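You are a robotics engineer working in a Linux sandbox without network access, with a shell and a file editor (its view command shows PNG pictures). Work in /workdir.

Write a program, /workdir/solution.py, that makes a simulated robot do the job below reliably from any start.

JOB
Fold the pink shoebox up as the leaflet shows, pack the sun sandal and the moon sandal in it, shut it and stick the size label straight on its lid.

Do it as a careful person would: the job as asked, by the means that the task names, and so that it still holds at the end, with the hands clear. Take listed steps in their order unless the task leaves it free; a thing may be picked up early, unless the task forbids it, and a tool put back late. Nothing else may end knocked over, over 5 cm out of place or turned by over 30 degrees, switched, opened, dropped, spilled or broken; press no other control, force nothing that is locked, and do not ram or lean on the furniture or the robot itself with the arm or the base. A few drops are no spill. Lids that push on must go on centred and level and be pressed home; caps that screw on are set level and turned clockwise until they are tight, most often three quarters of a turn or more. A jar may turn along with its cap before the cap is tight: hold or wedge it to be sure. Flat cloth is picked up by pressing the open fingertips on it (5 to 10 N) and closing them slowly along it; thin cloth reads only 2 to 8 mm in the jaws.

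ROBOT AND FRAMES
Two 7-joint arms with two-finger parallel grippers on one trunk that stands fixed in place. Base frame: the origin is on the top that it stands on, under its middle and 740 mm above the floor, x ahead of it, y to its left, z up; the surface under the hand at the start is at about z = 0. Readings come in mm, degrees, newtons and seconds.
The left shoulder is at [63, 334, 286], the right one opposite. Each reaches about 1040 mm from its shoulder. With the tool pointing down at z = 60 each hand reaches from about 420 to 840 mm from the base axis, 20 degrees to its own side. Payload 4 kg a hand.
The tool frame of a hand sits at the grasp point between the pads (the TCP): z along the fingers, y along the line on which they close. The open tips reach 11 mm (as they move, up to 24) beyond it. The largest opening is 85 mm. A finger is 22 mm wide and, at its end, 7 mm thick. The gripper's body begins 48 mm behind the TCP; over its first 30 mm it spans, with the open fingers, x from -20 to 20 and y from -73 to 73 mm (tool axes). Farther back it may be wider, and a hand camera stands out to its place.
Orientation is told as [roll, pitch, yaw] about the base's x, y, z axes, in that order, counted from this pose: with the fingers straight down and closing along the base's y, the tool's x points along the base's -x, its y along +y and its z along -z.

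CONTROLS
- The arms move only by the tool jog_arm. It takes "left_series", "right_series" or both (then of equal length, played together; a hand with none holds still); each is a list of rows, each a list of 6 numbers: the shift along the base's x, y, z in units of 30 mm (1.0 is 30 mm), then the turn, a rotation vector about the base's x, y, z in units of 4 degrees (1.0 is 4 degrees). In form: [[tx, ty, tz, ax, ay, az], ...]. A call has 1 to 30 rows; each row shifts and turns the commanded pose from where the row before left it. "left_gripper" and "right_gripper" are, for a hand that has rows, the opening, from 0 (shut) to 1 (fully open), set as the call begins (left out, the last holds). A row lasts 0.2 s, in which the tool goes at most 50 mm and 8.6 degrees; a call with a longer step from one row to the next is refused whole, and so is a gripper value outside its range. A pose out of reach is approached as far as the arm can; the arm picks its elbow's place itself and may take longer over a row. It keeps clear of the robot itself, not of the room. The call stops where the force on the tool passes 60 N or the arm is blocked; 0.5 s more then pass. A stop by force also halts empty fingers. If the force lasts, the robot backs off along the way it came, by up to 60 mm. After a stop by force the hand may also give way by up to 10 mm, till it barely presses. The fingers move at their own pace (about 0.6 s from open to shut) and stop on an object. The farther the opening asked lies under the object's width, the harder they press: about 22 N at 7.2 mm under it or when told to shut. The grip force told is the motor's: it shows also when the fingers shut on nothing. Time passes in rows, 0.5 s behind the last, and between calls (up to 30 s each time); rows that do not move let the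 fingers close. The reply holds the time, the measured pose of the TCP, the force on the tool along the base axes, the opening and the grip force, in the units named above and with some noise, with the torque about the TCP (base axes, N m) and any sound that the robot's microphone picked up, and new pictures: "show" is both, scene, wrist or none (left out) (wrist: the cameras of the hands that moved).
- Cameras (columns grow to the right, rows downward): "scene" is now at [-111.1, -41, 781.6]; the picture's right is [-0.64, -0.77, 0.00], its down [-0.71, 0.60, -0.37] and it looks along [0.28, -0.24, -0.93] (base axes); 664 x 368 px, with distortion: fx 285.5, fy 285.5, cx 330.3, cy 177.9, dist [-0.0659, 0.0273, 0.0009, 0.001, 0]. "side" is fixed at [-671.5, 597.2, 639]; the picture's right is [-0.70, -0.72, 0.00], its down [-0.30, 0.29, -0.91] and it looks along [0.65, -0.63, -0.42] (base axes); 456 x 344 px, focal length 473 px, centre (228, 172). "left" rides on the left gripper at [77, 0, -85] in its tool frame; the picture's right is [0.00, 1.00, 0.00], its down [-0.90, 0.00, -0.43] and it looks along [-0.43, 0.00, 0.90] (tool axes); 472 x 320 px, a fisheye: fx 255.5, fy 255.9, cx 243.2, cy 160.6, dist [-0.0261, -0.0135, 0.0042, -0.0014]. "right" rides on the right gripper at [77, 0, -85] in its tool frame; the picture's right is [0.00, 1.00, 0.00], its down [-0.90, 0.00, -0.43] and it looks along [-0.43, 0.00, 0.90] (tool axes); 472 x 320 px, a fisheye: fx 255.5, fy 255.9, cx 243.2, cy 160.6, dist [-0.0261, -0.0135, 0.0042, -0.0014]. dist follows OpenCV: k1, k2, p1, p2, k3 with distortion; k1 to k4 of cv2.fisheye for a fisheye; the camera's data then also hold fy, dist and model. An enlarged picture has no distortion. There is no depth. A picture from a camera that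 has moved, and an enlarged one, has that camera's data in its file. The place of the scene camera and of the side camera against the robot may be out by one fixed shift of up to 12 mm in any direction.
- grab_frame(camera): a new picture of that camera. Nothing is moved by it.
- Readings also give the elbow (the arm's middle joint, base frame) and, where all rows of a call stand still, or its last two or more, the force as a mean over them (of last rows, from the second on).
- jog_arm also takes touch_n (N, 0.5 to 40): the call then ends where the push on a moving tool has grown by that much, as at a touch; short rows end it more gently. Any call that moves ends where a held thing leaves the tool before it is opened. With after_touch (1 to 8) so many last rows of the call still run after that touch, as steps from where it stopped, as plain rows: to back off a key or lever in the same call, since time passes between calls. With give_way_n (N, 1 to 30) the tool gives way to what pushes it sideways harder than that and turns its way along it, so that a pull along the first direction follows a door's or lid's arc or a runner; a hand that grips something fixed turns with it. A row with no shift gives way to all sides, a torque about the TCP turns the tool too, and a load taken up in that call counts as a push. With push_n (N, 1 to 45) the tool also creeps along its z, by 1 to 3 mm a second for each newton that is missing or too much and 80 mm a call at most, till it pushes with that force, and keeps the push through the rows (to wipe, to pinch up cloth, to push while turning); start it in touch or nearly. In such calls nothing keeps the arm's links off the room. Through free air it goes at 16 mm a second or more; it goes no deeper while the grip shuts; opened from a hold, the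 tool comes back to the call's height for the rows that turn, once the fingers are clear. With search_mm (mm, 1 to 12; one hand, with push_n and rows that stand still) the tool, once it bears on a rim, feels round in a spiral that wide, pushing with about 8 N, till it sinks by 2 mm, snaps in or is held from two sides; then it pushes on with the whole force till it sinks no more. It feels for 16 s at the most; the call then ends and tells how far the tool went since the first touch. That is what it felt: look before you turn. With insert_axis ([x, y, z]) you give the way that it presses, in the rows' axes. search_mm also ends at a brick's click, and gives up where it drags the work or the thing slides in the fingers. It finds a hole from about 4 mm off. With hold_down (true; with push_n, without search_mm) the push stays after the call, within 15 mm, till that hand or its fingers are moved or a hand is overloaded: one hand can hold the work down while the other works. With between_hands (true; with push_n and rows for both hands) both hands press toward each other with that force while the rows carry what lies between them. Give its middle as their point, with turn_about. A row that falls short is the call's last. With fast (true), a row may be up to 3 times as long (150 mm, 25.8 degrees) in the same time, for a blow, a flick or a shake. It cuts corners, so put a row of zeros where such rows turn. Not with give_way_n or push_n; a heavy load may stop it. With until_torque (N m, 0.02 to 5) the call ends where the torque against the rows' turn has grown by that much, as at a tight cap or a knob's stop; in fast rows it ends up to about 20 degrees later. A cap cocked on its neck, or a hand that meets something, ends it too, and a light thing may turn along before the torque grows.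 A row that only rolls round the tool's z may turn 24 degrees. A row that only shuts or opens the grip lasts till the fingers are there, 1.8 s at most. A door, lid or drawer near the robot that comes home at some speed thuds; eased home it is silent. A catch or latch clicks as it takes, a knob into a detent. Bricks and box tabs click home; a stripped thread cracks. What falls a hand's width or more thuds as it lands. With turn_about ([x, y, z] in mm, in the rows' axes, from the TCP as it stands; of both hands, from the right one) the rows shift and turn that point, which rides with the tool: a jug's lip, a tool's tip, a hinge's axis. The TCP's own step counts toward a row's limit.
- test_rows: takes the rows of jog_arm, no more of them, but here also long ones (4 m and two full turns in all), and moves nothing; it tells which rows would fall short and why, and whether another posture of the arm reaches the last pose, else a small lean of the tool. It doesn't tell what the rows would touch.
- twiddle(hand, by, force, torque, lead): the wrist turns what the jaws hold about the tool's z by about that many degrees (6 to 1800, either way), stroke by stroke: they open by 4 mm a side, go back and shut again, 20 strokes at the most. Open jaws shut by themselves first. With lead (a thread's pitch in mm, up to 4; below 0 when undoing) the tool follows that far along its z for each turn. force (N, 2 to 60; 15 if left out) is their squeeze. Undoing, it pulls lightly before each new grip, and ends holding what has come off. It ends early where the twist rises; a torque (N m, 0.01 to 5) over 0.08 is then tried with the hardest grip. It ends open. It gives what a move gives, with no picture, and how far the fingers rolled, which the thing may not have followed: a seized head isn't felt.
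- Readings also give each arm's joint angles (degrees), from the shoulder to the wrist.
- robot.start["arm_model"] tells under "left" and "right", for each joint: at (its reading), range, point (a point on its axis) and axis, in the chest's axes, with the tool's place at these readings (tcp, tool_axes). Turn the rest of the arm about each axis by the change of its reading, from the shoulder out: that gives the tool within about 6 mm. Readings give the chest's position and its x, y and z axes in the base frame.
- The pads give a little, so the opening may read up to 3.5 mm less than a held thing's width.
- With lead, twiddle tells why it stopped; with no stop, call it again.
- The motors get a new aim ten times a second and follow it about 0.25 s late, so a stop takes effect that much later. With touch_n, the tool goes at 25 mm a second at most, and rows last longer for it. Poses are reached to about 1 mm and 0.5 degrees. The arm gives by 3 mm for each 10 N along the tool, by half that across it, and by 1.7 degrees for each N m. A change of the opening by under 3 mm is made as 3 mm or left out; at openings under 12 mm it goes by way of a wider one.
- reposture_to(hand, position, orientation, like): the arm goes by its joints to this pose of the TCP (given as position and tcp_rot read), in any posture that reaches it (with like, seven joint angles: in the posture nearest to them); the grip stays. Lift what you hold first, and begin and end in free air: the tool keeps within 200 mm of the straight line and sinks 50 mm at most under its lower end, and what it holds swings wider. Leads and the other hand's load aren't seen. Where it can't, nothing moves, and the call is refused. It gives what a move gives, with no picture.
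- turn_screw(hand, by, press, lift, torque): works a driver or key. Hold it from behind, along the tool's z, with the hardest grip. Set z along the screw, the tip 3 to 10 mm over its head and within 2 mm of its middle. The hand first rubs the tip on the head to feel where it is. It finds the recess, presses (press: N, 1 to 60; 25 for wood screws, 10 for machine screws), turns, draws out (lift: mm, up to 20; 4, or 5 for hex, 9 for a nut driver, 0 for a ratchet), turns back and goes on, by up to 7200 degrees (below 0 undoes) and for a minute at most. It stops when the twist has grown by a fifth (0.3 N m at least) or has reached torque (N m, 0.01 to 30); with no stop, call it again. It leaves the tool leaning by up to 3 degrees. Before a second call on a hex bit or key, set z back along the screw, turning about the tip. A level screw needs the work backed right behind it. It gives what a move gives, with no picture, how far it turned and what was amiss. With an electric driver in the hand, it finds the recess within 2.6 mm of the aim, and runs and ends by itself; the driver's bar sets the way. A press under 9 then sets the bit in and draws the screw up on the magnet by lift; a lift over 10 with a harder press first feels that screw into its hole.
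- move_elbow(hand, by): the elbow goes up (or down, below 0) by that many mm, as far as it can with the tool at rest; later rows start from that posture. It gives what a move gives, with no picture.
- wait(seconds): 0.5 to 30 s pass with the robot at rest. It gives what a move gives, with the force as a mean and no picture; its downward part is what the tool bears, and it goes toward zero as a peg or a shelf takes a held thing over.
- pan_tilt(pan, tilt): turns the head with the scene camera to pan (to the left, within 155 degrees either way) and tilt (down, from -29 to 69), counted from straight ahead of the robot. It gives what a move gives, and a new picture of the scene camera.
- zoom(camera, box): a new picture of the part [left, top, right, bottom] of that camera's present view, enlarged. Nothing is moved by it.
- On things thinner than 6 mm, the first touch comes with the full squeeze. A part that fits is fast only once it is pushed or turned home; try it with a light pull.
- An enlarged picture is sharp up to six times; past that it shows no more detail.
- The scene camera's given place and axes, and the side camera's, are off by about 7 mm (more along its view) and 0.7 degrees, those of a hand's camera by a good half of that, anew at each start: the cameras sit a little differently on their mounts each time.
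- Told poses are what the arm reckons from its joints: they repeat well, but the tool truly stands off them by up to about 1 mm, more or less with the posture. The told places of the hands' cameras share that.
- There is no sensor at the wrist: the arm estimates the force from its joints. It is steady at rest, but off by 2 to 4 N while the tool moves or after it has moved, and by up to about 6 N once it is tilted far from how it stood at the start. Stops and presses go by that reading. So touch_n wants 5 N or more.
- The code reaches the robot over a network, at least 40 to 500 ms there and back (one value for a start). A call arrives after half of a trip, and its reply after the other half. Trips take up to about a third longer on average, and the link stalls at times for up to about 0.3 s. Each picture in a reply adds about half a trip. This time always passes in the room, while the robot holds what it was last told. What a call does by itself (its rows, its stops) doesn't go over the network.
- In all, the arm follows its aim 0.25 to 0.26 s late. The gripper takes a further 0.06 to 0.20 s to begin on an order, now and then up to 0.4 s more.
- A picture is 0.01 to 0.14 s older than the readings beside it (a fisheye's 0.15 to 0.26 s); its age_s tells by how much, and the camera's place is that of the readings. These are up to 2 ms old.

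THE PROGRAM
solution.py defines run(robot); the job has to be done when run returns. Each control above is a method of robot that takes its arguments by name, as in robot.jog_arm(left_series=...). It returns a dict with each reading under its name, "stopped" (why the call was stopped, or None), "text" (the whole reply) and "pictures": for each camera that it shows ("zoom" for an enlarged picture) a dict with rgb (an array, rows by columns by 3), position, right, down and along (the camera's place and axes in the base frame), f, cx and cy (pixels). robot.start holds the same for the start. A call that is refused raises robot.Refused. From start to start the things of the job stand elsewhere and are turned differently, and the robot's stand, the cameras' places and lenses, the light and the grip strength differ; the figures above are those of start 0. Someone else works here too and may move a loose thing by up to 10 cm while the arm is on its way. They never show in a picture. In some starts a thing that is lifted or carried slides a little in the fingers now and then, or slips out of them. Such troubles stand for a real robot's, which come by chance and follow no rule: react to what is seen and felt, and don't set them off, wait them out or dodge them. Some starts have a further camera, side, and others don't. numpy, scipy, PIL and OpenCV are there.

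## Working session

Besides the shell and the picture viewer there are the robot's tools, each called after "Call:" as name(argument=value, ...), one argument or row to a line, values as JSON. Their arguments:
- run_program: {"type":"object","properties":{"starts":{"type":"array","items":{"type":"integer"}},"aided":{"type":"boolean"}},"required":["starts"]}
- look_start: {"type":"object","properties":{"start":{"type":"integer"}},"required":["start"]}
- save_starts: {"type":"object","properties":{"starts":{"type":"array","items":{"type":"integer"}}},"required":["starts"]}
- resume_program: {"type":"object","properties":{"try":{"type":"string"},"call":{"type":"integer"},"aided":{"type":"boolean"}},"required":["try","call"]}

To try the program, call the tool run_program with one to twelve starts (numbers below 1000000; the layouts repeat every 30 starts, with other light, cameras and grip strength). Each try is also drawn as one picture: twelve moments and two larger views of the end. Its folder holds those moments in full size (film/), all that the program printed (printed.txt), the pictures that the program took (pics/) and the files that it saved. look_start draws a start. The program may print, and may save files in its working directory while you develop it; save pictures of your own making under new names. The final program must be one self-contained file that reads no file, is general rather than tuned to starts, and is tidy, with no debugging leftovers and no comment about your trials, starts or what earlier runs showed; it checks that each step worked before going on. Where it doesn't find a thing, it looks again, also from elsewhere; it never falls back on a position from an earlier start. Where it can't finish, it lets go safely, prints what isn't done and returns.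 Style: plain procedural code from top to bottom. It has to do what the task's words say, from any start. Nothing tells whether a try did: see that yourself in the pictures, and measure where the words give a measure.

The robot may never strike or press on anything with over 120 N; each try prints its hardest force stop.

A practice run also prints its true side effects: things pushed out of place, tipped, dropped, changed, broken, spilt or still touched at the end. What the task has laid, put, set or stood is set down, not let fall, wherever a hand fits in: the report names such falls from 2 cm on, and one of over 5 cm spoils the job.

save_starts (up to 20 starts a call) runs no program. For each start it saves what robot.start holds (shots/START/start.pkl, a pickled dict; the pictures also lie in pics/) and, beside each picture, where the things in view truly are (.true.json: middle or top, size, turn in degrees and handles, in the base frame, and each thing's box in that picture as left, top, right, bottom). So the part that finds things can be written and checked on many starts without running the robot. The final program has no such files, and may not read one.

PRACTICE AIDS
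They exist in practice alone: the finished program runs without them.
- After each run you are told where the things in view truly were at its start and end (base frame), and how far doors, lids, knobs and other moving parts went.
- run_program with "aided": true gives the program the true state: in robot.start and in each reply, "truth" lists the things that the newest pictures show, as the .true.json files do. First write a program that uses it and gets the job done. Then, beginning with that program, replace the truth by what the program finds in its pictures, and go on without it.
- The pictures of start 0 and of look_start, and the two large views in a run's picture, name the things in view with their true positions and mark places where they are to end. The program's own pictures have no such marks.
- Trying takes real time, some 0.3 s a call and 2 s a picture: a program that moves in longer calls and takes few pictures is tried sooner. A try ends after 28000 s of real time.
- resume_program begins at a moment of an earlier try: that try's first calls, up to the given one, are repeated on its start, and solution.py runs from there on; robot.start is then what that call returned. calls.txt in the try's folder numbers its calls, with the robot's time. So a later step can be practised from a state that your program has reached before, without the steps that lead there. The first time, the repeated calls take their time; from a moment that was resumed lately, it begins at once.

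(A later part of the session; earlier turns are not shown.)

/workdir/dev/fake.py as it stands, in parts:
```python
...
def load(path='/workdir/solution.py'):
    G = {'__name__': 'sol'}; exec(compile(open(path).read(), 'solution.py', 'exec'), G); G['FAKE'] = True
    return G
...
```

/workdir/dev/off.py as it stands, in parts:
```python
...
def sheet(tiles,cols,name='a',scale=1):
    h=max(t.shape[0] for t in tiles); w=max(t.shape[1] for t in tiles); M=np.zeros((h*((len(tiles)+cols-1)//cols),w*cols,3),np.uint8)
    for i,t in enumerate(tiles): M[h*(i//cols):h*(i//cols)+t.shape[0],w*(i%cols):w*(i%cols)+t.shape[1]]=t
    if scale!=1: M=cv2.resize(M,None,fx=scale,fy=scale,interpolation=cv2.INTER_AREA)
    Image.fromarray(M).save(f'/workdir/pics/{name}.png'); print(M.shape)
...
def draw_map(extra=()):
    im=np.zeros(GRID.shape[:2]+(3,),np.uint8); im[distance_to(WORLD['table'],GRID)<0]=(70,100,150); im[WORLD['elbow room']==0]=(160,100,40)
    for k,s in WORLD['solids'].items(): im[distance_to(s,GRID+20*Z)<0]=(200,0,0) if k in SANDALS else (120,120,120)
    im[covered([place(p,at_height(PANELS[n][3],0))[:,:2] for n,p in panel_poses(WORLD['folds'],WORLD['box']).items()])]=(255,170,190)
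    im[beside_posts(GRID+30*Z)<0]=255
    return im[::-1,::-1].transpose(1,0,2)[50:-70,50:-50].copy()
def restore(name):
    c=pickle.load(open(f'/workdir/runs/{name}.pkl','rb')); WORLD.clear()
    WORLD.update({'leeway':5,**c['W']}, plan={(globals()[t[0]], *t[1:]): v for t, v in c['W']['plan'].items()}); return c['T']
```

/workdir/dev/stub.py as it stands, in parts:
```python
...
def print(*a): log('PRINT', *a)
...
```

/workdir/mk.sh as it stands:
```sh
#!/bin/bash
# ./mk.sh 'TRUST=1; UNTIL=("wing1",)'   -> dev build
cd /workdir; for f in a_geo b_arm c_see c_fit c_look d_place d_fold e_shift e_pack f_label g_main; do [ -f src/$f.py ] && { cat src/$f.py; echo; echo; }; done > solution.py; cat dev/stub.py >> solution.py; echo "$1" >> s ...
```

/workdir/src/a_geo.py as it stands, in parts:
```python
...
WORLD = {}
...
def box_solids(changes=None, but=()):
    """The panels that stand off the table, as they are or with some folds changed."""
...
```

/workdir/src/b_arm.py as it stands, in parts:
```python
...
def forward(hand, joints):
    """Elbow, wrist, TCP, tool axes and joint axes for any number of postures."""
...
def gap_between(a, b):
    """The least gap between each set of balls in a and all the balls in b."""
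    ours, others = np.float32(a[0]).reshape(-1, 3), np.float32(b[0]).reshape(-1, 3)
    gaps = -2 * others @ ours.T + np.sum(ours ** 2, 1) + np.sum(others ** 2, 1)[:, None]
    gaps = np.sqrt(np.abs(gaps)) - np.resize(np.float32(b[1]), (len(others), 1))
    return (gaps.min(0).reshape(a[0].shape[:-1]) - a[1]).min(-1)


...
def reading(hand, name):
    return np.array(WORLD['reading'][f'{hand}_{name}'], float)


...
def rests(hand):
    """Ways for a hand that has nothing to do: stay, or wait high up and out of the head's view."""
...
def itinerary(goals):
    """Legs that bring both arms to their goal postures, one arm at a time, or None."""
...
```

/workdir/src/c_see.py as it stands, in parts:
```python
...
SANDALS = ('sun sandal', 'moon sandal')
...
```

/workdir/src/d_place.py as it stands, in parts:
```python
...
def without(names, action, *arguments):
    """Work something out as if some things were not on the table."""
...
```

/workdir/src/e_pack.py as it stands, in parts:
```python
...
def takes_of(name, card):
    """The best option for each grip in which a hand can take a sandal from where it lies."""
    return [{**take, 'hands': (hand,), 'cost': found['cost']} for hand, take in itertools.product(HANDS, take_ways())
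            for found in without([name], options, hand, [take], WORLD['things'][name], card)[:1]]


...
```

Call:
resume_program(
  try="070_start36",
  call=560,
  aided=true,
)

```text
start 36: the program ran to its end; ended at 1103 s after 29 calls; force stops 0; side effects: none; picture: runs/078_start36/film.png
truly, at the start (base frame, mm): pink shoebox middle [267.0, -380.0, 1.0], turned -58.0 degrees; sun sandal middle [166.0, -23.0, 14.0], turned -90.0 degrees; pink shoebox inside top [271.0, -378.0, 2.0], turned -58.0 degrees; moon sandal middle [269.0, -95.0, 14.0], turned -52.0 degrees; size label middle [531.0, -489.0, 75.0], turned -70.0 degrees; leaflet middle [573.0, -82.0, 133.0], turned -49.0 degrees; pink shoebox left lid wing middle [370.0, -190.0, 1.0], turned to 0.0 degrees (shut 90.0, open 0.0); pink shoebox left back ear middle [285.0, -235.0, 1.0], turned to 0.0 degrees (shut 90.0, open 0.0); pink shoebox right inner wall middle [372.0, -544.0, 1.0], turned to 0.0 degrees (shut 90.0, open 0.0); pink shoebox tuck flap middle [501.0, -232.0, 1.0], turned to -0.0 degrees (shut 90.0, open 0.0); pink shoebox right wall top middle [352.0, -514.0, 1.0], turned to 0.0 degrees (shut 90.0, open 0.0); pink shoebox lid middle [425.0, -280.0, 1.0], turned to -0.0 degrees (shut 90.0, open 0.0); label feeder middle [565.0, -477.0, 38.0], turned -70.0 degrees; pink shoebox right outer wall middle [333.0, -483.0, 1.0], turned to -0.0 degrees (shut 90.0, open 0.0); pink shoebox left inner wall middle [163.0, -215.0, 1.0], turned to 0.0 degrees (shut 90.0, open 0.0); pink shoebox left wall top middle [182.0, -246.0, 1.0], turned to 0.0 degrees (shut 90.0, open 0.0)
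truly, at the end (base frame, mm): size label middle [465.0, -346.0, 68.0], turned -67.0 degrees; pink shoebox right wall top middle [490.0, -413.0, 69.0], turned to 93.3 degrees (shut 90.0, open 0.0); pink shoebox lid middle [457.0, -333.0, 67.0], turned to 91.4 degrees (shut 90.0, open 0.0); pink shoebox right lid wing middle [487.0, -404.0, 41.0], turned to 95.8 degrees (shut 90.0, open 0.0); pink shoebox front wall middle [401.0, -357.0, 35.0], turned to 89.6 degrees (shut 90.0, open 0.0); pink shoebox tuck flap middle [403.0, -356.0, 34.0], turned to 88.2 degrees (shut 90.0, open 0.0); pink shoebox right inner wall middle [489.0, -410.0, 35.0], turned to 86.1 degrees (shut 90.0, open 0.0); pink shoebox right outer wall middle [491.0, -415.0, 35.0], turned to 89.6 degrees (shut 90.0, open 0.0); pink shoebox left wall top middle [423.0, -254.0, 69.0], turned to 90.3 degrees (shut 90.0, open 0.0); pink shoebox back wall middle [512.0, -310.0, 35.0], turned to 90.6 degrees (shut 90.0, open 0.0); label feeder middle [565.0, -477.0, 38.0], turned -70.0 degrees; pink shoebox left lid wing middle [427.0, -262.0, 41.0], turned to 97.1 degrees (shut 90.0, open 0.0); pink shoebox left front ear middle [392.0, -267.0, 34.0], turned to 89.5 degrees (shut 90.0, open 0.0); pink shoebox left inner wall middle [424.0, -257.0, 36.0], turned to 89.1 degrees (shut 90.0, open 0.0); pink shoebox left outer wall middle [422.0, -252.0, 35.0], turned to 89.6 degrees (shut 90.0, open 0.0); leaflet middle [578.0, -78.0, 133.0], turned -50.0 degrees
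truly, parts that move: pink shoebox left lid wing turns from 90 (shut) to 0 (open) degrees: 0 at the start, 0 to 97.1 on the way, 97.1 at the end; pink shoebox left back ear turns from 90 (shut) to 0 (open) degrees: 0 at the start, 0 to 0 on the way, 0 at the end; pink shoebox right inner wall turns from 90 (shut) to 0 (open) degrees: 0 at the start, 0 to 86.1 on the way, 86.1 at the end; pink shoebox tuck flap turns from 90 (shut) to 0 (open) degrees: -0 at the start, -0 to 88.5 on the way, 88.2 at the end; pink shoebox right wall top turns from 90 (shut) to 0 (open) degrees: 0 at the start, 0 to 93.3 on the way, 93.3 at the end; pink shoebox lid turns from 90 (shut) to 0 (open) degrees: -0 at the start, -0 to 91.4 on the way, 91.4 at the end; pink shoebox right outer wall turns from 90 (shut) to 0 (open) degrees: -0 at the start, -0 to 89.6 on the way, 89.6 at the end; pink shoebox left inner wall turns from 90 (shut) to 0 (open) degrees: 0 at the start, 0 to 89.1 on the way, 89.1 at the end
```

```bash
cd /workdir && ./mk.sh 'TRUST=2; MOST=5; PATIENCE=1100' && cat lg.py
```

```text
#!/usr/bin/env python3
# ./lg.py run... : one line per task, details only where something is off
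import sys,re
for run in sys.argv[1:]:
    out=[run+' ']; 
    for l in open(f'/workdir/runs/{run}/log.txt').read().split('\n'):
        s=re.sub(r'\s+',' ',l.strip().replace("'",'').replace(', ',',').replace('array(',''))
        if not s: continue
        if s.startswith('=='):
            m=s.split(); out.append(f'{m[1]}{m[2]} ')
        elif s.startswith('ready'):
            m=re.findall(r'\(([lr]),(-?\d+),(-?\d+)',s); out[-1]+='<'+' '.join(f'{h}{c}/{r}' for h,c,r in m if r!='0')+'>'
        elif s.startswith(('look','blank')):
            m=re.match(r'\w+?(\d+) (\[.*?\]) ?(.*?) ?(?:\| err \[(.*?)\] ?(.*))?$',s); e=[float(v) for v in (m[4] or '0 0 0').split()]
            bad=' '.join(b for b in (m[5] or '').split() if abs(int(re.search(r'[+-]\d+$',b)[0]))>9)
            if m[3]: out[-1]+=f' {m[3]} '
            if max(abs(e[0]),abs(e[1]),3*abs(e[2]))>2.5 or bad: out[-1]+=f' L{m[1]}err{e}{bad} '.replace(', ',',')
        elif s.startswith('plan_spots'): out[-1]+=' F'+s.split()[1].split(']')[0][1:]+'] '
        elif s.startswith('slide_box'): out[-1]+='S ' if 'True' in s else ''
        elif s.startswith('push_box'): out[-1]+='U ' if 'True' in s else 'U! '
        elif s.startswith('drag_box'): out[-1]+='D ' if 'True' in s else 'D! '
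        elif s.startswith(('find','guess')):
            m=re.findall(r'\[(.*?)\]',s); v=[[int(x) for x in k.split(',')] for k in m]
            if 'None' in s.split('(true')[0].replace('None None','').replace('None False','') or not v: out[-1]+=' '+s.split()[0]+s.split()[1][:3]+'?'
            elif s.startswith('find'):
                out[-1]+=f' {s.split()[1][:2]}{v[0][:2]}'.replace(', ',',')
                if len(v)>1 and (max(abs(v[0][0]-v[1][0]),abs(v[0][1]-v[1][1]))>7 or v[1][4]>5): out[-1]+=f'({s.split()[0]} true{v[1]})'.replace(', ',',')
                if len(v)>2 and abs(v[2][0])<90 and abs(v[2][1])<60: out[-1]+=f'B{v[2]}'.replace(', ',',')
        elif s.startswith('STOP'):
            out[-1]+=' STOP'+s.split()[1]+':'+('left' if 'held thing' in s else 'touch' if 'as was asked' in s else s.split(':',1)[1][:30])+' '
        elif s.startswith('heard'): out[-1]+=' '+s[6:]
        elif s.startswith('REFUSED'): out[-1]+=' REF' if 'no way there' in s else ' '+s[:90]
        else: out[-1]+=' |'+s[:130]
    print('\n'.join(re.sub(' +',' ',o)[:700] for o in out)); print()
```

Call:
run_program(
  starts=[38,46,41,43],
  aided=true,
)

```text
start 38: the program ran to its end; ended at 1293 s after 642 calls; force stops 1, the hardest at 60 N; side effects: none; picture: runs/079_start38/film.png
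truly, at the start (base frame, mm): pink shoebox middle [244.0, -376.0, 1.0], turned -43.0 degrees; sun sandal middle [72.0, -157.0, 14.0], turned 119.0 degrees; pink shoebox inside top [247.0, -373.0, 2.0], turned -43.0 degrees; moon sandal middle [296.0, -62.0, 14.0], turned 22.0 degrees; size label middle [593.0, -443.0, 75.0], turned -71.0 degrees; pink shoebox right inner wall middle [387.0, -508.0, 1.0], turned to 0.0 degrees (shut 90.0, open 0.0); pink shoebox right wall top middle [361.0, -484.0, 1.0], turned to 0.0 degrees (shut 90.0, open 0.0); pink shoebox right outer wall middle [334.0, -459.0, 1.0], turned to -0.0 degrees (shut 90.0, open 0.0); pink shoebox right front ear middle [264.0, -520.0, 1.0], turned to -0.0 degrees (shut 90.0, open 0.0); pink shoebox right back ear middle [390.0, -385.0, 1.0], turned to 0.0 degrees (shut 90.0, open 0.0); label feeder middle [628.0, -431.0, 38.0], turned -71.0 degrees; pink shoebox right lid wing middle [450.0, -310.0, 1.0], turned to 0.0 degrees (shut 90.0, open 0.0); pink shoebox tuck flap middle [433.0, -174.0, 1.0], turned to -0.0 degrees (shut 90.0, open 0.0); pink shoebox left lid wing middle [295.0, -166.0, 1.0], turned to 0.0 degrees (shut 90.0, open 0.0); pink shoebox front wall middle [181.0, -444.0, 1.0], turned to 0.0 degrees (shut 90.0, open 0.0); pink shoebox back wall middle [309.0, -307.0, 1.0], turned to -0.0 degrees (shut 90.0, open 0.0)
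truly, at the end (base frame, mm): pink shoebox middle [323.0, -349.0, 1.0], turned -79.0 degrees; sun sandal middle [358.0, -344.0, 16.0], turned 12.0 degrees; pink shoebox inside top [327.0, -349.0, 2.0], turned -79.0 degrees; moon sandal middle [301.0, -355.0, 16.0], turned 8.0 degrees; size label middle [330.0, -366.0, 68.0], turned -80.0 degrees; pink shoebox lid middle [324.0, -349.0, 67.0], turned to 91.5 degrees (shut 90.0, open 0.0); pink shoebox left wall top middle [307.0, -265.0, 69.0], turned to 88.6 degrees (shut 90.0, open 0.0); pink shoebox right wall top middle [340.0, -434.0, 69.0], turned to 88.2 degrees (shut 90.0, open 0.0); pink shoebox back wall middle [382.0, -338.0, 35.0], turned to 90.5 degrees (shut 90.0, open 0.0); pink shoebox left lid wing middle [309.0, -274.0, 41.0], turned to 95.9 degrees (shut 90.0, open 0.0); pink shoebox right lid wing middle [339.0, -426.0, 41.0], turned to 95.2 degrees (shut 90.0, open 0.0); pink shoebox left back ear middle [339.0, -259.0, 33.0], turned to 89.5 degrees (shut 90.0, open 0.0); pink shoebox right back ear middle [372.0, -427.0, 33.0], turned to 89.5 degrees (shut 90.0, open 0.0); pink shoebox left inner wall middle [307.0, -268.0, 36.0], turned to 90.7 degrees (shut 90.0, open 0.0); pink shoebox right inner wall middle [340.0, -431.0, 36.0], turned to 91.2 degrees (shut 90.0, open 0.0); pink shoebox left outer wall middle [306.0, -263.0, 35.0], turned to 89.6 degrees (shut 90.0, open 0.0)
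truly, parts that move: pink shoebox right inner wall turns from 90 (shut) to 0 (open) degrees: 0 at the start, 0 to 139.7 on the way, 91.2 at the end; pink shoebox right wall top turns from 90 (shut) to 0 (open) degrees: 0 at the start, -0.3 to 89.4 on the way, 88.2 at the end; pink shoebox right outer wall turns from 90 (shut) to 0 (open) degrees: -0 at the start, -0.1 to 90.4 on the way, 89.6 at the end; pink shoebox right front ear turns from 90 (shut) to 0 (open) degrees: -0 at the start, -74.8 to 147.6 on the way, 89.5 at the end; pink shoebox right back ear turns from 90 (shut) to 0 (open) degrees: 0 at the start, -5.1 to 148.8 on the way, 89.5 at the end; pink shoebox right lid wing turns from 90 (shut) to 0 (open) degrees: 0 at the start, -1.6 to 163 on the way, 95.2 at the end; pink shoebox tuck flap turns from 90 (shut) to 0 (open) degrees: -0 at the start, -0 to 140.6 on the way, 88.1 at the end; pink shoebox left lid wing turns from 90 (shut) to 0 (open) degrees: 0 at the start, -1.4 to 164 on the way, 95.9 at the end

start 46: the program ran to its end; ended at 1368 s after 715 calls; force stops 0; side effects: none; picture: runs/079_start46/film.png
truly, at the start (base frame, mm): pink shoebox middle [39.0, 157.0, 1.0], turned -99.0 degrees; sun sandal middle [220.0, 491.0, 14.0], turned 103.0 degrees; pink shoebox inside top [43.0, 156.0, 2.0], turned -99.0 degrees; moon sandal middle [282.0, 280.0, 15.0], turned 62.0 degrees; size label middle [239.0, -215.0, 75.0], turned -95.0 degrees; leaflet middle [516.0, -33.0, 133.0], turned -91.0 degrees; pink shoebox tuck flap middle [312.0, 112.0, 1.0], turned to 0.0 degrees (shut 90.0, open 0.0); pink shoebox lid middle [223.0, 126.0, 1.0], turned to -0.0 degrees (shut 90.0, open 0.0); pink shoebox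 right lid wing middle [207.0, 22.0, 1.0], turned to 0.0 degrees (shut 90.0, open 0.0); pink shoebox left lid wing middle [242.0, 230.0, 1.0], turned to -0.0 degrees (shut 90.0, open 0.0); label feeder middle [276.0, -218.0, 38.0], turned -95.0 degrees; pink shoebox back wall middle [132.0, 141.0, 1.0], turned to -0.0 degrees (shut 90.0, open 0.0); pink shoebox right back ear middle [112.0, 30.0, 1.0], turned to 0.0 degrees (shut 90.0, open 0.0); orange t-shirt middle [205.0, 754.0, 26.0], its own corners (two of the hem, then the upper outer ends) [[223.0, 746.0, 1.0], [189.0, 805.0, 1.0], [167.0, 841.0, 5.0], [271.0, 681.0, 1.0]], the middle of its top edge [205.0, 869.0, 1.0], 24% lying open
truly, at the end (base frame, mm): pink shoebox middle [378.0, 376.0, 1.0], turned 30.0 degrees; sun sandal middle [355.0, 396.0, 16.0], turned 127.0 degrees; pink shoebox inside top [376.0, 380.0, 2.0], turned 30.0 degrees; moon sandal middle [385.0, 353.0, 16.0], turned 124.0 degrees; size label middle [389.0, 386.0, 68.0], turned 30.0 degrees; pink shoebox right wall top middle [452.0, 419.0, 69.0], turned to 94.0 degrees (shut 90.0, open 0.0); pink shoebox lid middle [378.0, 376.0, 67.0], turned to 90.9 degrees (shut 90.0, open 0.0); pink shoebox left wall top middle [303.0, 333.0, 69.0], turned to 91.0 degrees (shut 90.0, open 0.0); pink shoebox right lid wing middle [447.0, 416.0, 41.0], turned to 91.9 degrees (shut 90.0, open 0.0); pink shoebox back wall middle [348.0, 427.0, 35.0], turned to 91.1 degrees (shut 90.0, open 0.0); pink shoebox right back ear middle [436.0, 448.0, 33.0], turned to 89.6 degrees (shut 90.0, open 0.0); pink shoebox right inner wall middle [450.0, 418.0, 35.0], turned to 85.4 degrees (shut 90.0, open 0.0); pink shoebox right outer wall middle [454.0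, 421.0, 35.0], turned to 89.6 degrees (shut 90.0, open 0.0); pink shoebox right front ear middle [469.0, 390.0, 34.0], turned to 89.5 degrees (shut 90.0, open 0.0); pink shoebox left lid wing middle [311.0, 337.0, 41.0], turned to 95.3 degrees (shut 90.0, open 0.0); pink shoebox front wall middle [408.0, 324.0, 35.0], turned to 89.3 degrees (shut 90.0, open 0.0)
truly, parts that move: pink shoebox tuck flap turns from 90 (shut) to 0 (open) degrees: 0 at the start, 0 to 146.3 on the way, 88.7 at the end; pink shoebox lid turns from 90 (shut) to 0 (open) degrees: -0 at the start, -90.5 to 91.3 on the way, 90.9 at the end; pink shoebox right lid wing turns from 90 (shut) to 0 (open) degrees: 0 at the start, -1.3 to 157.7 on the way, 91.9 at the end; pink shoebox left lid wing turns from 90 (shut) to 0 (open) degrees: -0 at the start, -1.5 to 163.1 on the way, 95.3 at the end; pink shoebox back wall turns from 90 (shut) to 0 (open) degrees: -0 at the start, -0.1 to 141.4 on the way, 91.1 at the end; pink shoebox right back ear turns from 90 (shut) to 0 (open) degrees: 0 at the start, -6.8 to 147.7 on the way, 89.6 at the end; pink shoebox left back ear turns from 90 (shut) to 0 (open) degrees: 0 at the start, -6.8 to 148.3 on the way, 89.6 at the end; pink shoebox left outer wall turns from 90 (shut) to 0 (open) degrees: -0 at the start, -0 to 90.5 on the way, 89.6 at the end

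start 41: the program ran to its end; ended at 1205 s after 654 calls; force stops 0; side effects: none; picture: runs/079_start41/film.png
truly, at the start (base frame, mm): pink shoebox middle [222.0, -447.0, 1.0], turned -62.0 degrees; sun sandal middle [147.0, -103.0, 14.0], turned 67.0 degrees; pink shoebox inside top [225.0, -445.0, 2.0], turned -62.0 degrees; moon sandal middle [288.0, -156.0, 14.0], turned -68.0 degrees; size label middle [574.0, -636.0, 75.0], turned -21.0 degrees; label feeder middle [588.0, -602.0, 38.0], turned -21.0 degrees; pink shoebox right lid wing middle [437.0, -453.0, 1.0], turned to 0.0 degrees (shut 90.0, open 0.0); pink shoebox right back ear middle [356.0, -504.0, 1.0], turned to 0.0 degrees (shut 90.0, open 0.0); pink shoebox left lid wing middle [339.0, -266.0, 1.0], turned to 0.0 degrees (shut 90.0, open 0.0); leaflet middle [637.0, -205.0, 133.0], turned -40.0 degrees; pink shoebox right inner wall middle [312.0, -619.0, 1.0], turned to 0.0 degrees (shut 90.0, open 0.0); pink shoebox right wall top middle [295.0, -588.0, 1.0], turned to 0.0 degrees (shut 90.0, open 0.0); pink shoebox right outer wall middle [279.0, -555.0, 1.0], turned to -0.0 degrees (shut 90.0, open 0.0); pink shoebox lid middle [387.0, -360.0, 1.0], turned to -0.0 degrees (shut 90.0, open 0.0); pink shoebox back wall middle [305.0, -403.0, 1.0], turned to -0.0 degrees (shut 90.0, open 0.0); pink shoebox tuck flap middle [467.0, -318.0, 1.0], turned to -0.0 degrees (shut 90.0, open 0.0)
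truly, at the end (base frame, mm): pink shoebox middle [318.0, -460.0, 1.0], turned -23.0 degrees; sun sandal middle [331.0, -433.0, 16.0], turned -115.0 degrees; pink shoebox inside top [319.0, -456.0, 2.0], turned -23.0 degrees; moon sandal middle [312.0, -483.0, 16.0], turned -115.0 degrees; size label middle [334.0, -465.0, 68.0], turned -22.0 degrees; pink shoebox right wall top middle [397.0, -493.0, 69.0], turned to 92.5 degrees (shut 90.0, open 0.0); pink shoebox front wall middle [295.0, -516.0, 35.0], turned to 89.4 degrees (shut 90.0, open 0.0); pink shoebox tuck flap middle [295.0, -514.0, 34.0], turned to 88.6 degrees (shut 90.0, open 0.0); pink shoebox right front ear middle [384.0, -524.0, 34.0], turned to 89.5 degrees (shut 90.0, open 0.0); pink shoebox lid middle [318.0, -460.0, 67.0], turned to 91.0 degrees (shut 90.0, open 0.0); pink shoebox right lid wing middle [389.0, -490.0, 41.0], turned to 96.3 degrees (shut 90.0, open 0.0); pink shoebox right inner wall middle [395.0, -492.0, 35.0], turned to 86.9 degrees (shut 90.0, open 0.0); pink shoebox right outer wall middle [399.0, -494.0, 35.0], turned to 89.6 degrees (shut 90.0, open 0.0); pink shoebox left wall top middle [238.0, -427.0, 69.0], turned to 91.2 degrees (shut 90.0, open 0.0); pink shoebox left front ear middle [225.0, -458.0, 34.0], turned to 89.5 degrees (shut 90.0, open 0.0); pink shoebox left lid wing middle [246.0, -431.0, 41.0], turned to 95.8 degrees (shut 90.0, open 0.0)
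truly, parts that move: pink shoebox right lid wing turns from 90 (shut) to 0 (open) degrees: 0 at the start, -1.6 to 164.9 on the way, 96.3 at the end; pink shoebox right back ear turns from 90 (shut) to 0 (open) degrees: 0 at the start, -1.3 to 148.5 on the way, 89.6 at the end; pink shoebox left lid wing turns from 90 (shut) to 0 (open) degrees: 0 at the start, -0.7 to 164.3 on the way, 95.8 at the end; pink shoebox right inner wall turns from 90 (shut) to 0 (open) degrees: 0 at the start, 0 to 138.3 on the way, 86.9 at the end; pink shoebox right wall top turns from 90 (shut) to 0 (open) degrees: 0 at the start, -0.1 to 94.9 on the way, 92.5 at the end; pink shoebox right outer wall turns from 90 (shut) to 0 (open) degrees: -0 at the start, -0.1 to 90.4 on the way, 89.6 at the end; pink shoebox lid turns from 90 (shut) to 0 (open) degrees: -0 at the start, -89.1 to 91.5 on the way, 91 at the end; pink shoebox back wall turns from 90 (shut) to 0 (open) degrees: -0 at the start, -0.1 to 134.7 on the way, 91 at the end

start 43: the program ran to its end; ended at 321 s after 112 calls; force stops 0; side effects: none; picture: runs/079_start43/film.png
truly, at the start (base frame, mm): pink shoebox middle [221.0, -433.0, 1.0], turned -38.0 degrees; sun sandal middle [144.0, -37.0, 14.0], turned -3.0 degrees; pink shoebox inside top [223.0, -429.0, 2.0], turned -38.0 degrees; moon sandal middle [283.0, -123.0, 14.0], turned -48.0 degrees; size label middle [527.0, -488.0, 75.0], turned -68.0 degrees; pink shoebox right inner wall middle [375.0, -551.0, 1.0], turned to 0.0 degrees (shut 90.0, open 0.0); pink shoebox right wall top middle [347.0, -529.0, 1.0], turned to 0.0 degrees (shut 90.0, open 0.0); leaflet middle [538.0, -18.0, 133.0], turned -48.0 degrees;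 pink shoebox right outer wall middle [318.0, -507.0, 1.0], turned to -0.0 degrees (shut 90.0, open 0.0); label feeder middle [562.0, -474.0, 38.0], turned -68.0 degrees; pink shoebox right back ear middle [367.0, -428.0, 1.0], turned to 0.0 degrees (shut 90.0, open 0.0); pink shoebox right front ear middle [254.0, -575.0, 1.0], turned to -0.0 degrees (shut 90.0, open 0.0); pink shoebox right lid wing middle [420.0, -348.0, 1.0], turned to 0.0 degrees (shut 90.0, open 0.0); pink shoebox tuck flap middle [390.0, -213.0, 1.0], turned to -0.0 degrees (shut 90.0, open 0.0); pink shoebox back wall middle [278.0, -358.0, 1.0], turned to -0.0 degrees (shut 90.0, open 0.0); pink shoebox front wall middle [164.0, -507.0, 1.0], turned to -0.0 degrees (shut 90.0, open 0.0)
truly, at the end (base frame, mm): pink shoebox middle [221.0, -433.0, 1.0], turned -38.0 degrees; sun sandal middle [144.0, -37.0, 14.0], turned -3.0 degrees; pink shoebox inside top [223.0, -429.0, 2.0], turned -38.0 degrees; moon sandal middle [283.0, -123.0, 14.0], turned -48.0 degrees; size label middle [527.0, -488.0, 75.0], turned -68.0 degrees; label feeder middle [562.0, -474.0, 38.0], turned -68.0 degrees; pink shoebox right back ear middle [367.0, -428.0, 1.0], turned to 0.0 degrees (shut 90.0, open 0.0); pink shoebox right inner wall middle [375.0, -551.0, 1.0], turned to 0.0 degrees (shut 90.0, open 0.0); pink shoebox right lid wing middle [420.0, -348.0, 1.0], turned to 0.0 degrees (shut 90.0, open 0.0); orange t-shirt middle [-105.0, 183.0, 26.0], its own corners (two of the hem, then the upper outer ends) [[-87.0, 190.0, 1.0], [-153.0, 207.0, 1.0], [-194.0, 218.0, 5.0], [-7.0, 179.0, 1.0]], the middle of its top edge [-187.0, 264.0, 1.0], 24% lying open; pink shoebox right wall top middle [347.0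, -529.0, 1.0], turned to 0.0 degrees (shut 90.0, open 0.0); pink shoebox right outer wall middle [318.0, -507.0, 1.0], turned to -0.0 degrees (shut 90.0, open 0.0); pink shoebox back wall middle [278.0, -358.0, 1.0], turned to -0.0 degrees (shut 90.0, open 0.0); pink shoebox lid middle [335.0, -284.0, 1.0], turned to -0.0 degrees (shut 90.0, open 0.0); pink shoebox right front ear middle [254.0, -575.0, 1.0], turned to -0.0 degrees (shut 90.0, open 0.0); pink shoebox tuck flap middle [390.0, -213.0, 1.0], turned to -0.0 degrees (shut 90.0, open 0.0)
truly, parts that move: pink shoebox right inner wall turns from 90 (shut) to 0 (open) degrees: 0 at the start, 0 to 0 on the way, 0 at the end; pink shoebox right wall top turns from 90 (shut) to 0 (open) degrees: 0 at the start, 0 to 0 on the way, 0 at the end; pink shoebox right outer wall turns from 90 (shut) to 0 (open) degrees: -0 at the start, -0 to -0 on the way, -0 at the end; pink shoebox right back ear turns from 90 (shut) to 0 (open) degrees: 0 at the start, 0 to 0 on the way, 0 at the end; pink shoebox right front ear turns from 90 (shut) to 0 (open) degrees: -0 at the start, -0 to -0 on the way, -0 at the end; pink shoebox right lid wing turns from 90 (shut) to 0 (open) degrees: 0 at the start, 0 to 0 on the way, 0 at the end; pink shoebox tuck flap turns from 90 (shut) to 0 (open) degrees: -0 at the start, -0 to -0 on the way, -0 at the end; pink shoebox back wall turns from 90 (shut) to 0 (open) degrees: -0 at the start, -0 to -0 on the way, -0 at the end
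```

```bash
cd /workdir; ./lg.py 079_start38 079_start46 079_start41; cut -c1-200 runs/079_start43/log.txt
```

```text
079_start38 sh[240,-380] si[593,-443] su[73,-157] mo[296,-63]
front_wall#47 F[292,-393,-5] <l17/32> su[71,-157]<l29/53> su[195,60]<l6/65> mo[296,-61] STOP#79:left <l14/52> mo[302,-57]<l6/65> mo[302,-59]<l7/64> mo[366,119]<l9/37>D <r23/54>D <l2/55>D <r15/49 l8/38> STOP#158: the force on the tool passed |draw_back right |draw_back left front=64 
front_wall#165 <r13/49 l5/38> front=96 fe+=-42 fe-=-42 
tuck_lift#186 <l3/55 r16/32> tuck=78 
back_wall#205 <l12/49 r40/11> back=67 lid=-47 tuck=42 
earfr1#227 F[339,-305,-56] <r10/96>S <r1/37 l6/49> front=87 fe+=84 
earba1#260 <r7/32 l6/40> lid=-50 be+=85 
earfr-1#279 F[319,-339,-84] <l7/52> L33err[-0.9,-2.9,-0.2] back=63 S <l2/37 r16/33> fe-=85 
earba-1#314 <l2/36 r9/34> back=68 be-=84 
side_crease1#333 <r5/50 l24/19> o+=45 i+=67 
side_roll1#355 <r20/30 l6/39> click,click back=90 lid=-54 fe+=90 be+=90 o+=90 r+=89 i+=91 L42err[0.9,-0.6,-0.2]fe-+16 
side_crease-1#378 F[322,-340,-82] <l5/46 r26/14> L43err[-0.0,-0.4,-0.4]fe-+16 be-=89 o-=40 i-=62 L44err[-0.5,0.7,-0.2]fe-+16 
side_roll-1#403 <l36/13 r3/72> be-=86 L45err[-0.2,0.1,-0.1]fe-+16 click,click |fell short left [-1,3,-27] [64,73,34,39,123,-94,-49] fe-=90 be-=90 o-=90 r-=89 i-=90 
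packsu#426 <l19/65> su[197,62] REF<l49/68>
nudge#448 <l16/27> su[343,-346]B[2,33,16]
packmo#464 <l29/65> mo[366,123]<l51/59> STOP#480:touch 
wing1#482 <r7/40 l10/43> w+=96 
wing-1#499 <l26/40 r4/52> w-=96 
raise_lid#516 <r4/67> lid=20 
tuck_in#529 F[321,-349,-79] <r19/40 l18/33> front=90 lid=74 tuck=101 
press_lid#550 <l10/75> lid=91 tuck=88 
label#563 si[591,-443]<r24/54> find65siz?
label#572 <r27/67 l-7/155> |sheet67 ([-1., 2.,-0.]),-1.5) (true,[ 2.2, 1.6,-2.5]),-80.0,47,-79)<r24/67> |label_holder ([-7. ,26. ,68.6]),180,15,0)
rub#598 |sheet69 ([1.,2.,0.]),-2.0) (true,[0.4,2.7,0.4]),-80.0,2,-79)<r7/60> |DONE t1292 real1984 cpu146

079_start46 sh[40,160] si[238,-217] su[219,491] mo[283,280]
front_wall#34 F[305,359,-21] <l19/60> su[223,491]<l69/19> su[235,-80]<l13/59> mo[285,280]<l34/34> mo[34,646]<l18/50>D <r17/35>D <l10/38>D <l51/9>D <l26/26>D <r23/49 l7/38> front=93 fe+=-31 fe-=-31 
tuck_lift#155 <l1/55 r14/34> |fell short right [-1,-4,-20] [64,76,8,34,138,-40,53] tuck=81 
back_wall#173 <l3/35 r34/14> back=68 lid=-47 tuck=43 
earfr1#195 F[356,336,41] <l6/72> back=64 S <l12/37 r10/40> front=88 fe+=85 
earba1#234 <l14/34 r3/44> back=68 lid=-54 be+=84 
earfr-1#255 <r4/37 l16/32> fe-=84 
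earba-1#277 F[378,259,71] <l7/37> L35err[-2.7,-0.1,0.0] L36err[-2.8,1.4,0.0] S <r5/33 l13/35> L37err[-2.8,0.0,0.1] be-=84 
side_crease1#310 <l2/50 r26/19> o+=44 i+=67 
side_roll1#336 <l15/32 r5/39> click,click back=90 fe+=90 be+=90 o+=90 r+=95 i+=85 
side_crease-1#361 F[329,308,58] <l6/44>S <r7/46 l24/14> be-=89 o-=39 i-=60 
side_roll-1#402 <r13/34 l3/72> be-=86 click,click |fell short right [-2,-2,-25] [28,81,-76,67,49,65,63] fe-=90 be-=90 o-=90 r-=91 i-=88 
packsu#425 F[336,318,58] <r48/18> su[239,-82] REF REF REF REF REF REF REF REF REF REF REF REF REF REF REF REF REF REF REF REF REF<r55/17> su[233,-86]
packsu#446 <l65/12> su[237,-82]<l64/68>
nudge#465 <l17/27> su[317,321]B[-7,32,16]
packmo#480 F[420,331,69] <l5/71> L57err[-1.3,2.7,0.5] S <l19/53> mo[36,648]<l59/60> STOP#509:touch 
wing1#511 <l30/15 r32/46> w+=92 
wing-1#530 <r9/40 l5/52> w-=96 
raise_lid#546 F[381,370,29] <r14/72>S <l2/97> lid=20 
tuck_in#572 <r10/44 l6/42> lid=70 tuck=104 
press_lid#593 <l5/74> lid=91 tuck=89 
label#606 si[236,-217]<r58/21> si[174,-331](find73 true[239,-215,75,-95,0]) find74siz? si[238,-217]
label#618 si[238,-217]<l78/8> si[240,-215]
label#630 F[377,374,30] REF REF<l95/45> |sheet79 None (true,[-3.5,-0.3,-2.4]),29.0,69,30) |sheet80 ([-3., 9., 0.]),-7.5) (true,[-3.5,-0.3,-2.4]),29.0,69,30)<l88/46> |label_holder None
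rub#651 |sheet82 ([-4., 3., 0.]),-2.0) (true,[-3.1, 1. ,-0.6]),30.0,2,30)<l3/61> L83err[-0.3,2.6,0.3] |DONE t1368 real2050 cpu147

079_start41 sh[220,-440] si[574,-637] su[147,-103] mo[289,-156]
front_wall#36 F[296,-435,8] <l16/33> su[149,-105]<l19/56> su[186,37]<l5/57> mo[289,-156]<l7/52> mo[353,29]<r21/35>D <r12/47>D <l6/32>D <r9/54>D <l29/17>D <r4/58>D <r14/49 l9/38> front=96 fe+=-41 fe-=-41 
tuck_lift#173 <l5/45 r15/32> tuck=78 
back_wall#192 F[308,-444,-2] <l40/47 r27/15> back=63 lid=-46 tuck=43 
earfr1#214 F[328,-368,-58] <r6/97> back=60 S <r9/37 l7/42> front=87 fe+=84 
earba1#247 <r2/38 l5/47> back=63 lid=-49 be+=84 
earfr-1#266 F[294,-340,-88] <l13/34> back=59 S <l2/34 r14/33> fe-=84 
earba-1#301 <l2/40 r9/34> back=64 be-=84 
side_crease1#320 <r9/49 l23/19> o+=45 r+=3 i+=66 
side_roll1#342 <r25/19 l7/43> click,click back=90 fe+=90 be+=90 o+=90 r+=93 i+=86 
side_crease-1#366 F[298,-344,-85] <l5/47 r24/14> lid=-60 be-=89 o-=39 i-=61 
side_roll-1#392 F[302,-353,-85] <l32/17 r3/72> be-=86 click,click |fell short left [-1,2,-27] [67,74,36,38,122,-95,-47] fe-=90 be-=90 o-=90 r-=92 i-=88 
packsu#415 <l20/61> su[186,35]<l47/68>
nudge#435 <r12/27> su[316,-356]B[2,29,16]
packmo#451 F[287,-356,-85] <r11/65> mo[351,27]<r30/60> STOP#468:touch 
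wing1#470 F[237,-333,-60] <r18/81> front=90 S <r6/40 l5/52> w+=97 
wing-1#498 <l12/40 r4/52> w-=96 
raise_lid#516 F[315,-459,-23] <r19/66> lid=-57 L63err[-3.5,0.9,-0.5] S <r5/55> L64err[-2.8,-0.6,-0.5] lid=17 
tuck_in#543 <r4/78 l8/41> lid=71 tuck=103 
press_lid#564 <r2/78> lid=91 tuck=88 
label#577 si[574,-637]<r16/74> si[574,-637]
label#586 <r20/80 l-12/137> |sheet73 ([-1., 0.,-0.]),-1.5) (true,[-1.7,-0.8,-3.8]),-22.0,48,-23)<r16/80> |label_holder ([43. ,26. ,68.6]),150,28,0) |fell short left [0,2,-21] [72,66,-1,38,13,50,-24]
rub#611 |sheet75 ([-3.,-1., 0.]),-0.5) (true,[-0.7, 1.4, 0.4]),-22.0,2,-23)<r3/60> |DONE t1205 real1953 cpu167

   guess shoebox [220,-440,-36] ('true', '[221,-433,1,-38,0]') False
   find1 shoebox [210,-430,-36] ('true', '[221,-433,1,-38,0]') False
   look3 [221,-433,-38]   | err [0.2 0.  0.3] 
   blank3 [221,-433,-38]   | err [0.2 0.  0.6] 
   guess size label [525,-485,10] ('true', '[527,-488,75,-68,0]') False
   find4 size label [529,-487,-68] ('true', '[527,-488,75,-68,0]') False
   guess sun sandal [145,-40,90] ('true', '[144,-37,14,87,0]') ('inbox', '[-302,268,14]')
   find5 sun sandal [143,-40,86] ('true', '[144,-37,14,87,0]') ('inbox', '[-302,268,14]')
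   guess moon sandal [280,-125,44] ('true', '[283,-123,14,42,0]') ('inbox', '[-139,284,14]')
   find6 moon sandal [286,-125,42] ('true', '[283,-123,14,42,0]') ('inbox', '[-139,284,14]')
== front_wall #35 t93 real85 cpu19
   plan_spots [[311,-342,9],[260,-182,-34],[381,-278,-42],[343,-367,-34]]
PRINT Trying again: the hands find no way to the work.
   find7 sun sandal [139,-36,88] ('true', '[144,-37,14,87,0]') ('inbox', '[-302,268,14]')
   find8 moon sandal [284,-123,42] ('true', '[283,-123,14,42,0]') ('inbox', '[-139,284,14]')
   find9 size label [527,-489,-68] ('true', '[527,-488,75,-68,0]') False
   look10 [221,-433,-38]   | err [1.5 0.3 0.3] 
== front_wall #50 t142 real154 cpu43
   plan_spots [[338,-352,23],[245,-178,-35]]
PRINT Trying again: the hands find no way to the work.
   find11 sun sandal [139,-34,88] ('true', '[144,-37,14,87,0]') ('inbox', '[-303,268,14]')
   find12 moon sandal [286,-123,42] ('true', '[283,-123,14,42,0]') ('inbox', '[-140,284,14]')
   find13 size label [525,-487,-68] ('true', '[527,-488,75,-68,0]') False
   look14 [221,-433,-38]   | err [ 1.2 -0.2  0.2] 
== front_wall #66 t188 real203 cpu59
   plan_spots [[296,-323,2],[245,-185,-37]]
PRINT Trying again: the hands find no way to the work.
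   find15 sun sandal [141,-36,86] ('true', '[144,-37,14,87,0]') ('inbox', '[-303,268,14]')
   find16 moon sandal [284,-121,44] ('true', '[283,-123,14,42,0]') ('inbox', '[-141,284,14]')
   find17 size label [527,-489,-68] ('true', '[527,-488,75,-68,0]') False
   look18 [221,-433,-38]   | err [1.9 0.8 0.3] 
== front_wall #81 t232 real252 cpu76
   plan_spots [[277,-299,-1],[286,-212,-41]]
PRINT Trying again: the hands find no way to the work.
   find19 sun sandal [141,-34,86] ('true', '[144,-37,14,87,0]') ('inbox', '[-304,267,14]')
   find20 moon sandal [286,-123,44] ('true', '[283,-123,14,42,0]') ('inbox', '[-141,283,14]')
   find21 size label [527,-489,-68] ('true', '[527,-488,75,-68,0]') False
   look22 [221,-433,-38]   | err [2.6 0.7 0.3] 
== front_wall #97 t278 real304 cpu92
   plan_spots [[298,-303,6],[250,-163,-29]]
PRINT Trying again: the hands find no way to the work.
   find23 sun sandal [141,-36,86] ('true', '[144,-37,14,87,0]') ('inbox', '[-304,267,14]')
   find24 moon sandal [280,-123,42] ('true', '[283,-123,14,42,0]') ('inbox', '[-141,283,14]')
   find25 size label [527,-489,-70] ('true', '[527,-488,75,-68,0]') False
   look26 [221,-433,-38]   | err [2.4 1.1 0.3] 
== front_wall #112 t320 real355 cpu108
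all last):
  File "solution.py", line 2634, in run
    else: _run(robot)
          ~~~~^^^^^^^
  File "solution.py", line 2490, in run
    work()
    ~~~~^^
  File "solution.py", line 2454, in work
    jobs[0]['do'](jobs[0]['task'], jobs[0]['ways'] and settle_box(jobs[0]['task'], jobs))
                                                       ~~~~~~~~~~^^^^^^^^^^^^^^^^^^^^^^^
  File "solution.py", line 2596, in settle_box
    if k > MOST or nm(task) in UNTIL: raise KeyboardInterrupt('dev stop')
                                      ^^^^^^^^^^^^^^^^^^^^^^^^^^^^^^^^^^^
KeyboardInterrupt: dev stop
```

```bash
cd /workdir && tail -12 dev/off.py; cat > /tmp/s.py <<'EOF'
exec(open('dev/off.py').read())
restore('079_start43/at35')
sheet([draw_map()],1,scale=1)
for name in SANDALS:
    tk=takes_of(name,box_solids()); print(name,[(t['hands'][0][0],t['tag'],round(t['cost'])) for t in tk])
    for take in tk:
        f=without([name], pairings, [take], None, WORLD['things'][name])
        print('  ',take['hands'],take['tag'],[(round(c),round(w['room']),itinerary({x['hand']:x['joints'] for x in (w,h)}) is not None) for c,w,h in f[:3]])
print(reading('left','joint angles'),reading('right','joint angles'))
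EOF
python3 /tmp/s.py
```

```text
        pts=place(pose,at_height(along_edges(PANELS[n][3],6),CARD/2)); ok=(pts-p['pose'][0])@p['pose'][1][:,2]>10
        for q in project(p,pts[ok]): cv2.circle(im,tuple(np.clip(q,-9,2000).round().astype(int).tolist()),0,col,-1)
    return im
def draw_map(extra=()):
    im=np.zeros(GRID.shape[:2]+(3,),np.uint8); im[distance_to(WORLD['table'],GRID)<0]=(70,100,150); im[WORLD['elbow room']==0]=(160,100,40)
    for k,s in WORLD['solids'].items(): im[distance_to(s,GRID+20*Z)<0]=(200,0,0) if k in SANDALS else (120,120,120)
    im[covered([place(p,at_height(PANELS[n][3],0))[:,:2] for n,p in panel_poses(WORLD['folds'],WORLD['box']).items()])]=(255,170,190)
    im[beside_posts(GRID+30*Z)<0]=255
    return im[::-1,::-1].transpose(1,0,2)[50:-70,50:-50].copy()
def restore(name):
    c=pickle.load(open(f'/workdir/runs/{name}.pkl','rb')); WORLD.clear()
    WORLD.update({'leeway':5,**c['W']}, plan={(globals()[t[0]], *t[1:]): v for t, v in c['W']['plan'].items()}); return c['T']
(421, 441, 3)
sun sandal [('l', (0, -30), 39), ('l', (180, -30), 49)]
   ('left',) (0, -30) []
   ('left',) (180, -30) []
moon sandal [('l', (0, 0), 7), ('l', (0, 15), 13), ('l', (0, -15), 11), ('l', (0, 30), 28), ('l', (180, 0), 7), ('l', (180, 15), 13), ('l', (180, -15), 13), ('l', (180, 30), 39), ('r', (0, 0), 10), ('r', (0, 15), 15), ('r', (0, 30), 29), ('r', (180, 0), 8), ('r', (180, 15), 11), ('r', (180, 30), 36)]
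   ('left',) (0, 0) [(18, 65, True), (19, 65, True), (22, 65, True)]
   ('left',) (0, 15) [(25, 65, True), (26, 65, True), (26, 65, True)]
   ('left',) (0, -15) [(21, 65, True), (23, 64, True), (25, 65, True)]
   ('left',) (0, 30) [(50, 26, True), (50, 26, True), (51, 26, True)]
   ('left',) (180, 0) [(18, 65, True), (21, 65, True), (23, 65, True)]
   ('left',) (180, 15) [(25, 61, True), (26, 61, True), (26, 61, True)]
   ('left',) (180, -15) [(24, 65, True), (27, 64, True), (27, 65, True)]
   ('left',) (180, 30) [(73, 14, True), (73, 14, True), (74, 14, True)]
   ('right',) (0, 0) [(21, 65, True), (22, 65, True), (27, 65, True)]
   ('right',) (0, 15) [(26, 65, True), (28, 65, True), (31, 65, True)]
   ('right',) (0, 30) [(49, 26, True), (52, 26, True), (54, 26, True)]
   ('right',) (180, 0) [(16, 65, True), (18, 65, True), (19, 65, True)]
   ('right',) (180, 15) [(16, 61, True), (17, 61, True), (21, 61, True)]
   ('right',) (180, 30) [(62, 14, True), (64, 14, True), (67, 14, True)]
[138.1  -8.1  -0.5 117.7  -0.1  70.2 131.4] [-19.8  25.4   0.2  91.1  -0.1  63.7  19.7]
```

View /workdir/pics/a.png

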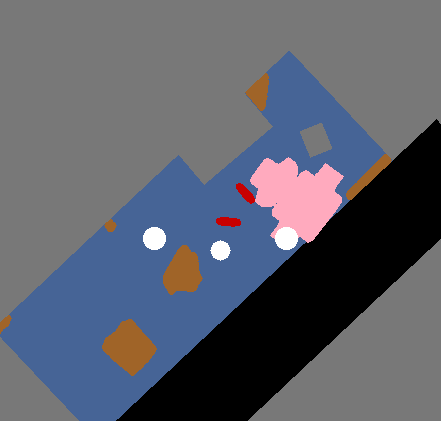

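```bash
cd /workdir; cat > /tmp/s.py <<'EOF'
exec(open('dev/off.py').read())
restore('079_start43/at35')
name=SANDALS[0]
tk=takes_of(name,box_solids())
o=without([name],options,'left',tk[:1],WORLD['things'][name],[])
for w in o[:3]:
    print(w['joints'],w['room'],forward('left',w['joints'])[:3])
    print([round(gap_between(r['balls'],w['balls']).min()) for r in rests('right')])
EOF
python3 /tmp/s.py; python3 - <<'EOF'
import glob,json,numpy as np
r={}
for f in glob.glob('/workdir/shots/*/pics/*.true.json')+glob.glob('/workdir/shots/*/*.true.json'):
    d=json.load(open(f)); d=d if isinstance(d,list) else d.get('things',d)
    for t in d:
        if 'sandal' in t['name']: r[int(f.split('/')[3]),t['name'][:3]]=(round(np.hypot(*t['centre'][:2])),t['centre'][:2],t['yaw'])
print(len(r)); print(sorted([(v,k) for k,v in r.items()])[:12])
EOF
```

```text
[83.3 50.3  0.  73.7  5.3 85.5  8.9] 10.839826215054558 (array([ 97.8,   8.3, 554.3]), array([ 128.3, -250.4,  378.3]), array([139.1, -96. , 110.2]))
[-15, -5, 4, -15, 11, 11, -9, -2, -11, -24, -13, -6, 7, 11, -4, 1, -15, -2, -48, -6, -32, -16, -2, -14, -16, -2, -36, -84, -2, -21, -26, -36, -36, -30, -14, -30, -27, -6, 5, -53, -7]
[ 68.3  53.5 -30.   73.7  23.7  89.7  -6.9] 10.839736868799264 (array([184.9,  15.6, 536. ]), array([ 128.3, -250.4,  378.3]), array([139.1, -96. , 110.2]))
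[-15, -5, 4, -15, 11, 11, -9, -22, -11, -24, -13, -6, 7, 11, -4, 1, -15, -2, -25, -6, -32, -16, -2, -14, -68, -2, -36, -44, -2, -21, -26, -47, -36, -30, -14, -30, -27, -6, 5, -61, -7]
[ 55.4  65.8 -65.   73.7  46.  102.5 -25.2] 10.839998716154383 (array([278. ,  14.2, 458.4]), array([ 128.3, -250.4,  378.3]), array([139.1, -96. , 110.2]))
[-15, -5, 4, -15, 11, 11, -9, -26, -11, -24, -13, -6, 7, 11, -4, 1, -15, -2, -11, -6, -32, -23, -2, -14, -64, -2, -36, -15, -2, -21, -26, -6, -71, -30, -14, -30, -27, -6, 5, -54, -7]
60
[((122, [34.0, -117.0], -53.0), (1, 'sun')), ((125, [121.0, -31.0], -62.0), (25, 'sun')), ((133, [106.0, -81.0], -150.0), (28, 'sun')), ((138, [114.0, -77.0], -150.0), (17, 'sun')), ((147, [109.0, -98.0], -32.0), (29, 'sun')), ((149, [144.0, -37.0], -3.0), (13, 'sun')), ((150, [38.0, 145.0], -13.0), (3, 'moo')), ((153, [117.0, 98.0], 53.0), (9, 'sun')), ((155, [133.0, -79.0], -15.0), (18, 'sun')), ((161, [135.0, -88.0], -71.0), (12, 'sun')), ((167, [84.0, -144.0], 38.0), (26, 'sun')), ((168, [166.0, -23.0], -90.0), (6, 'sun'))]
```

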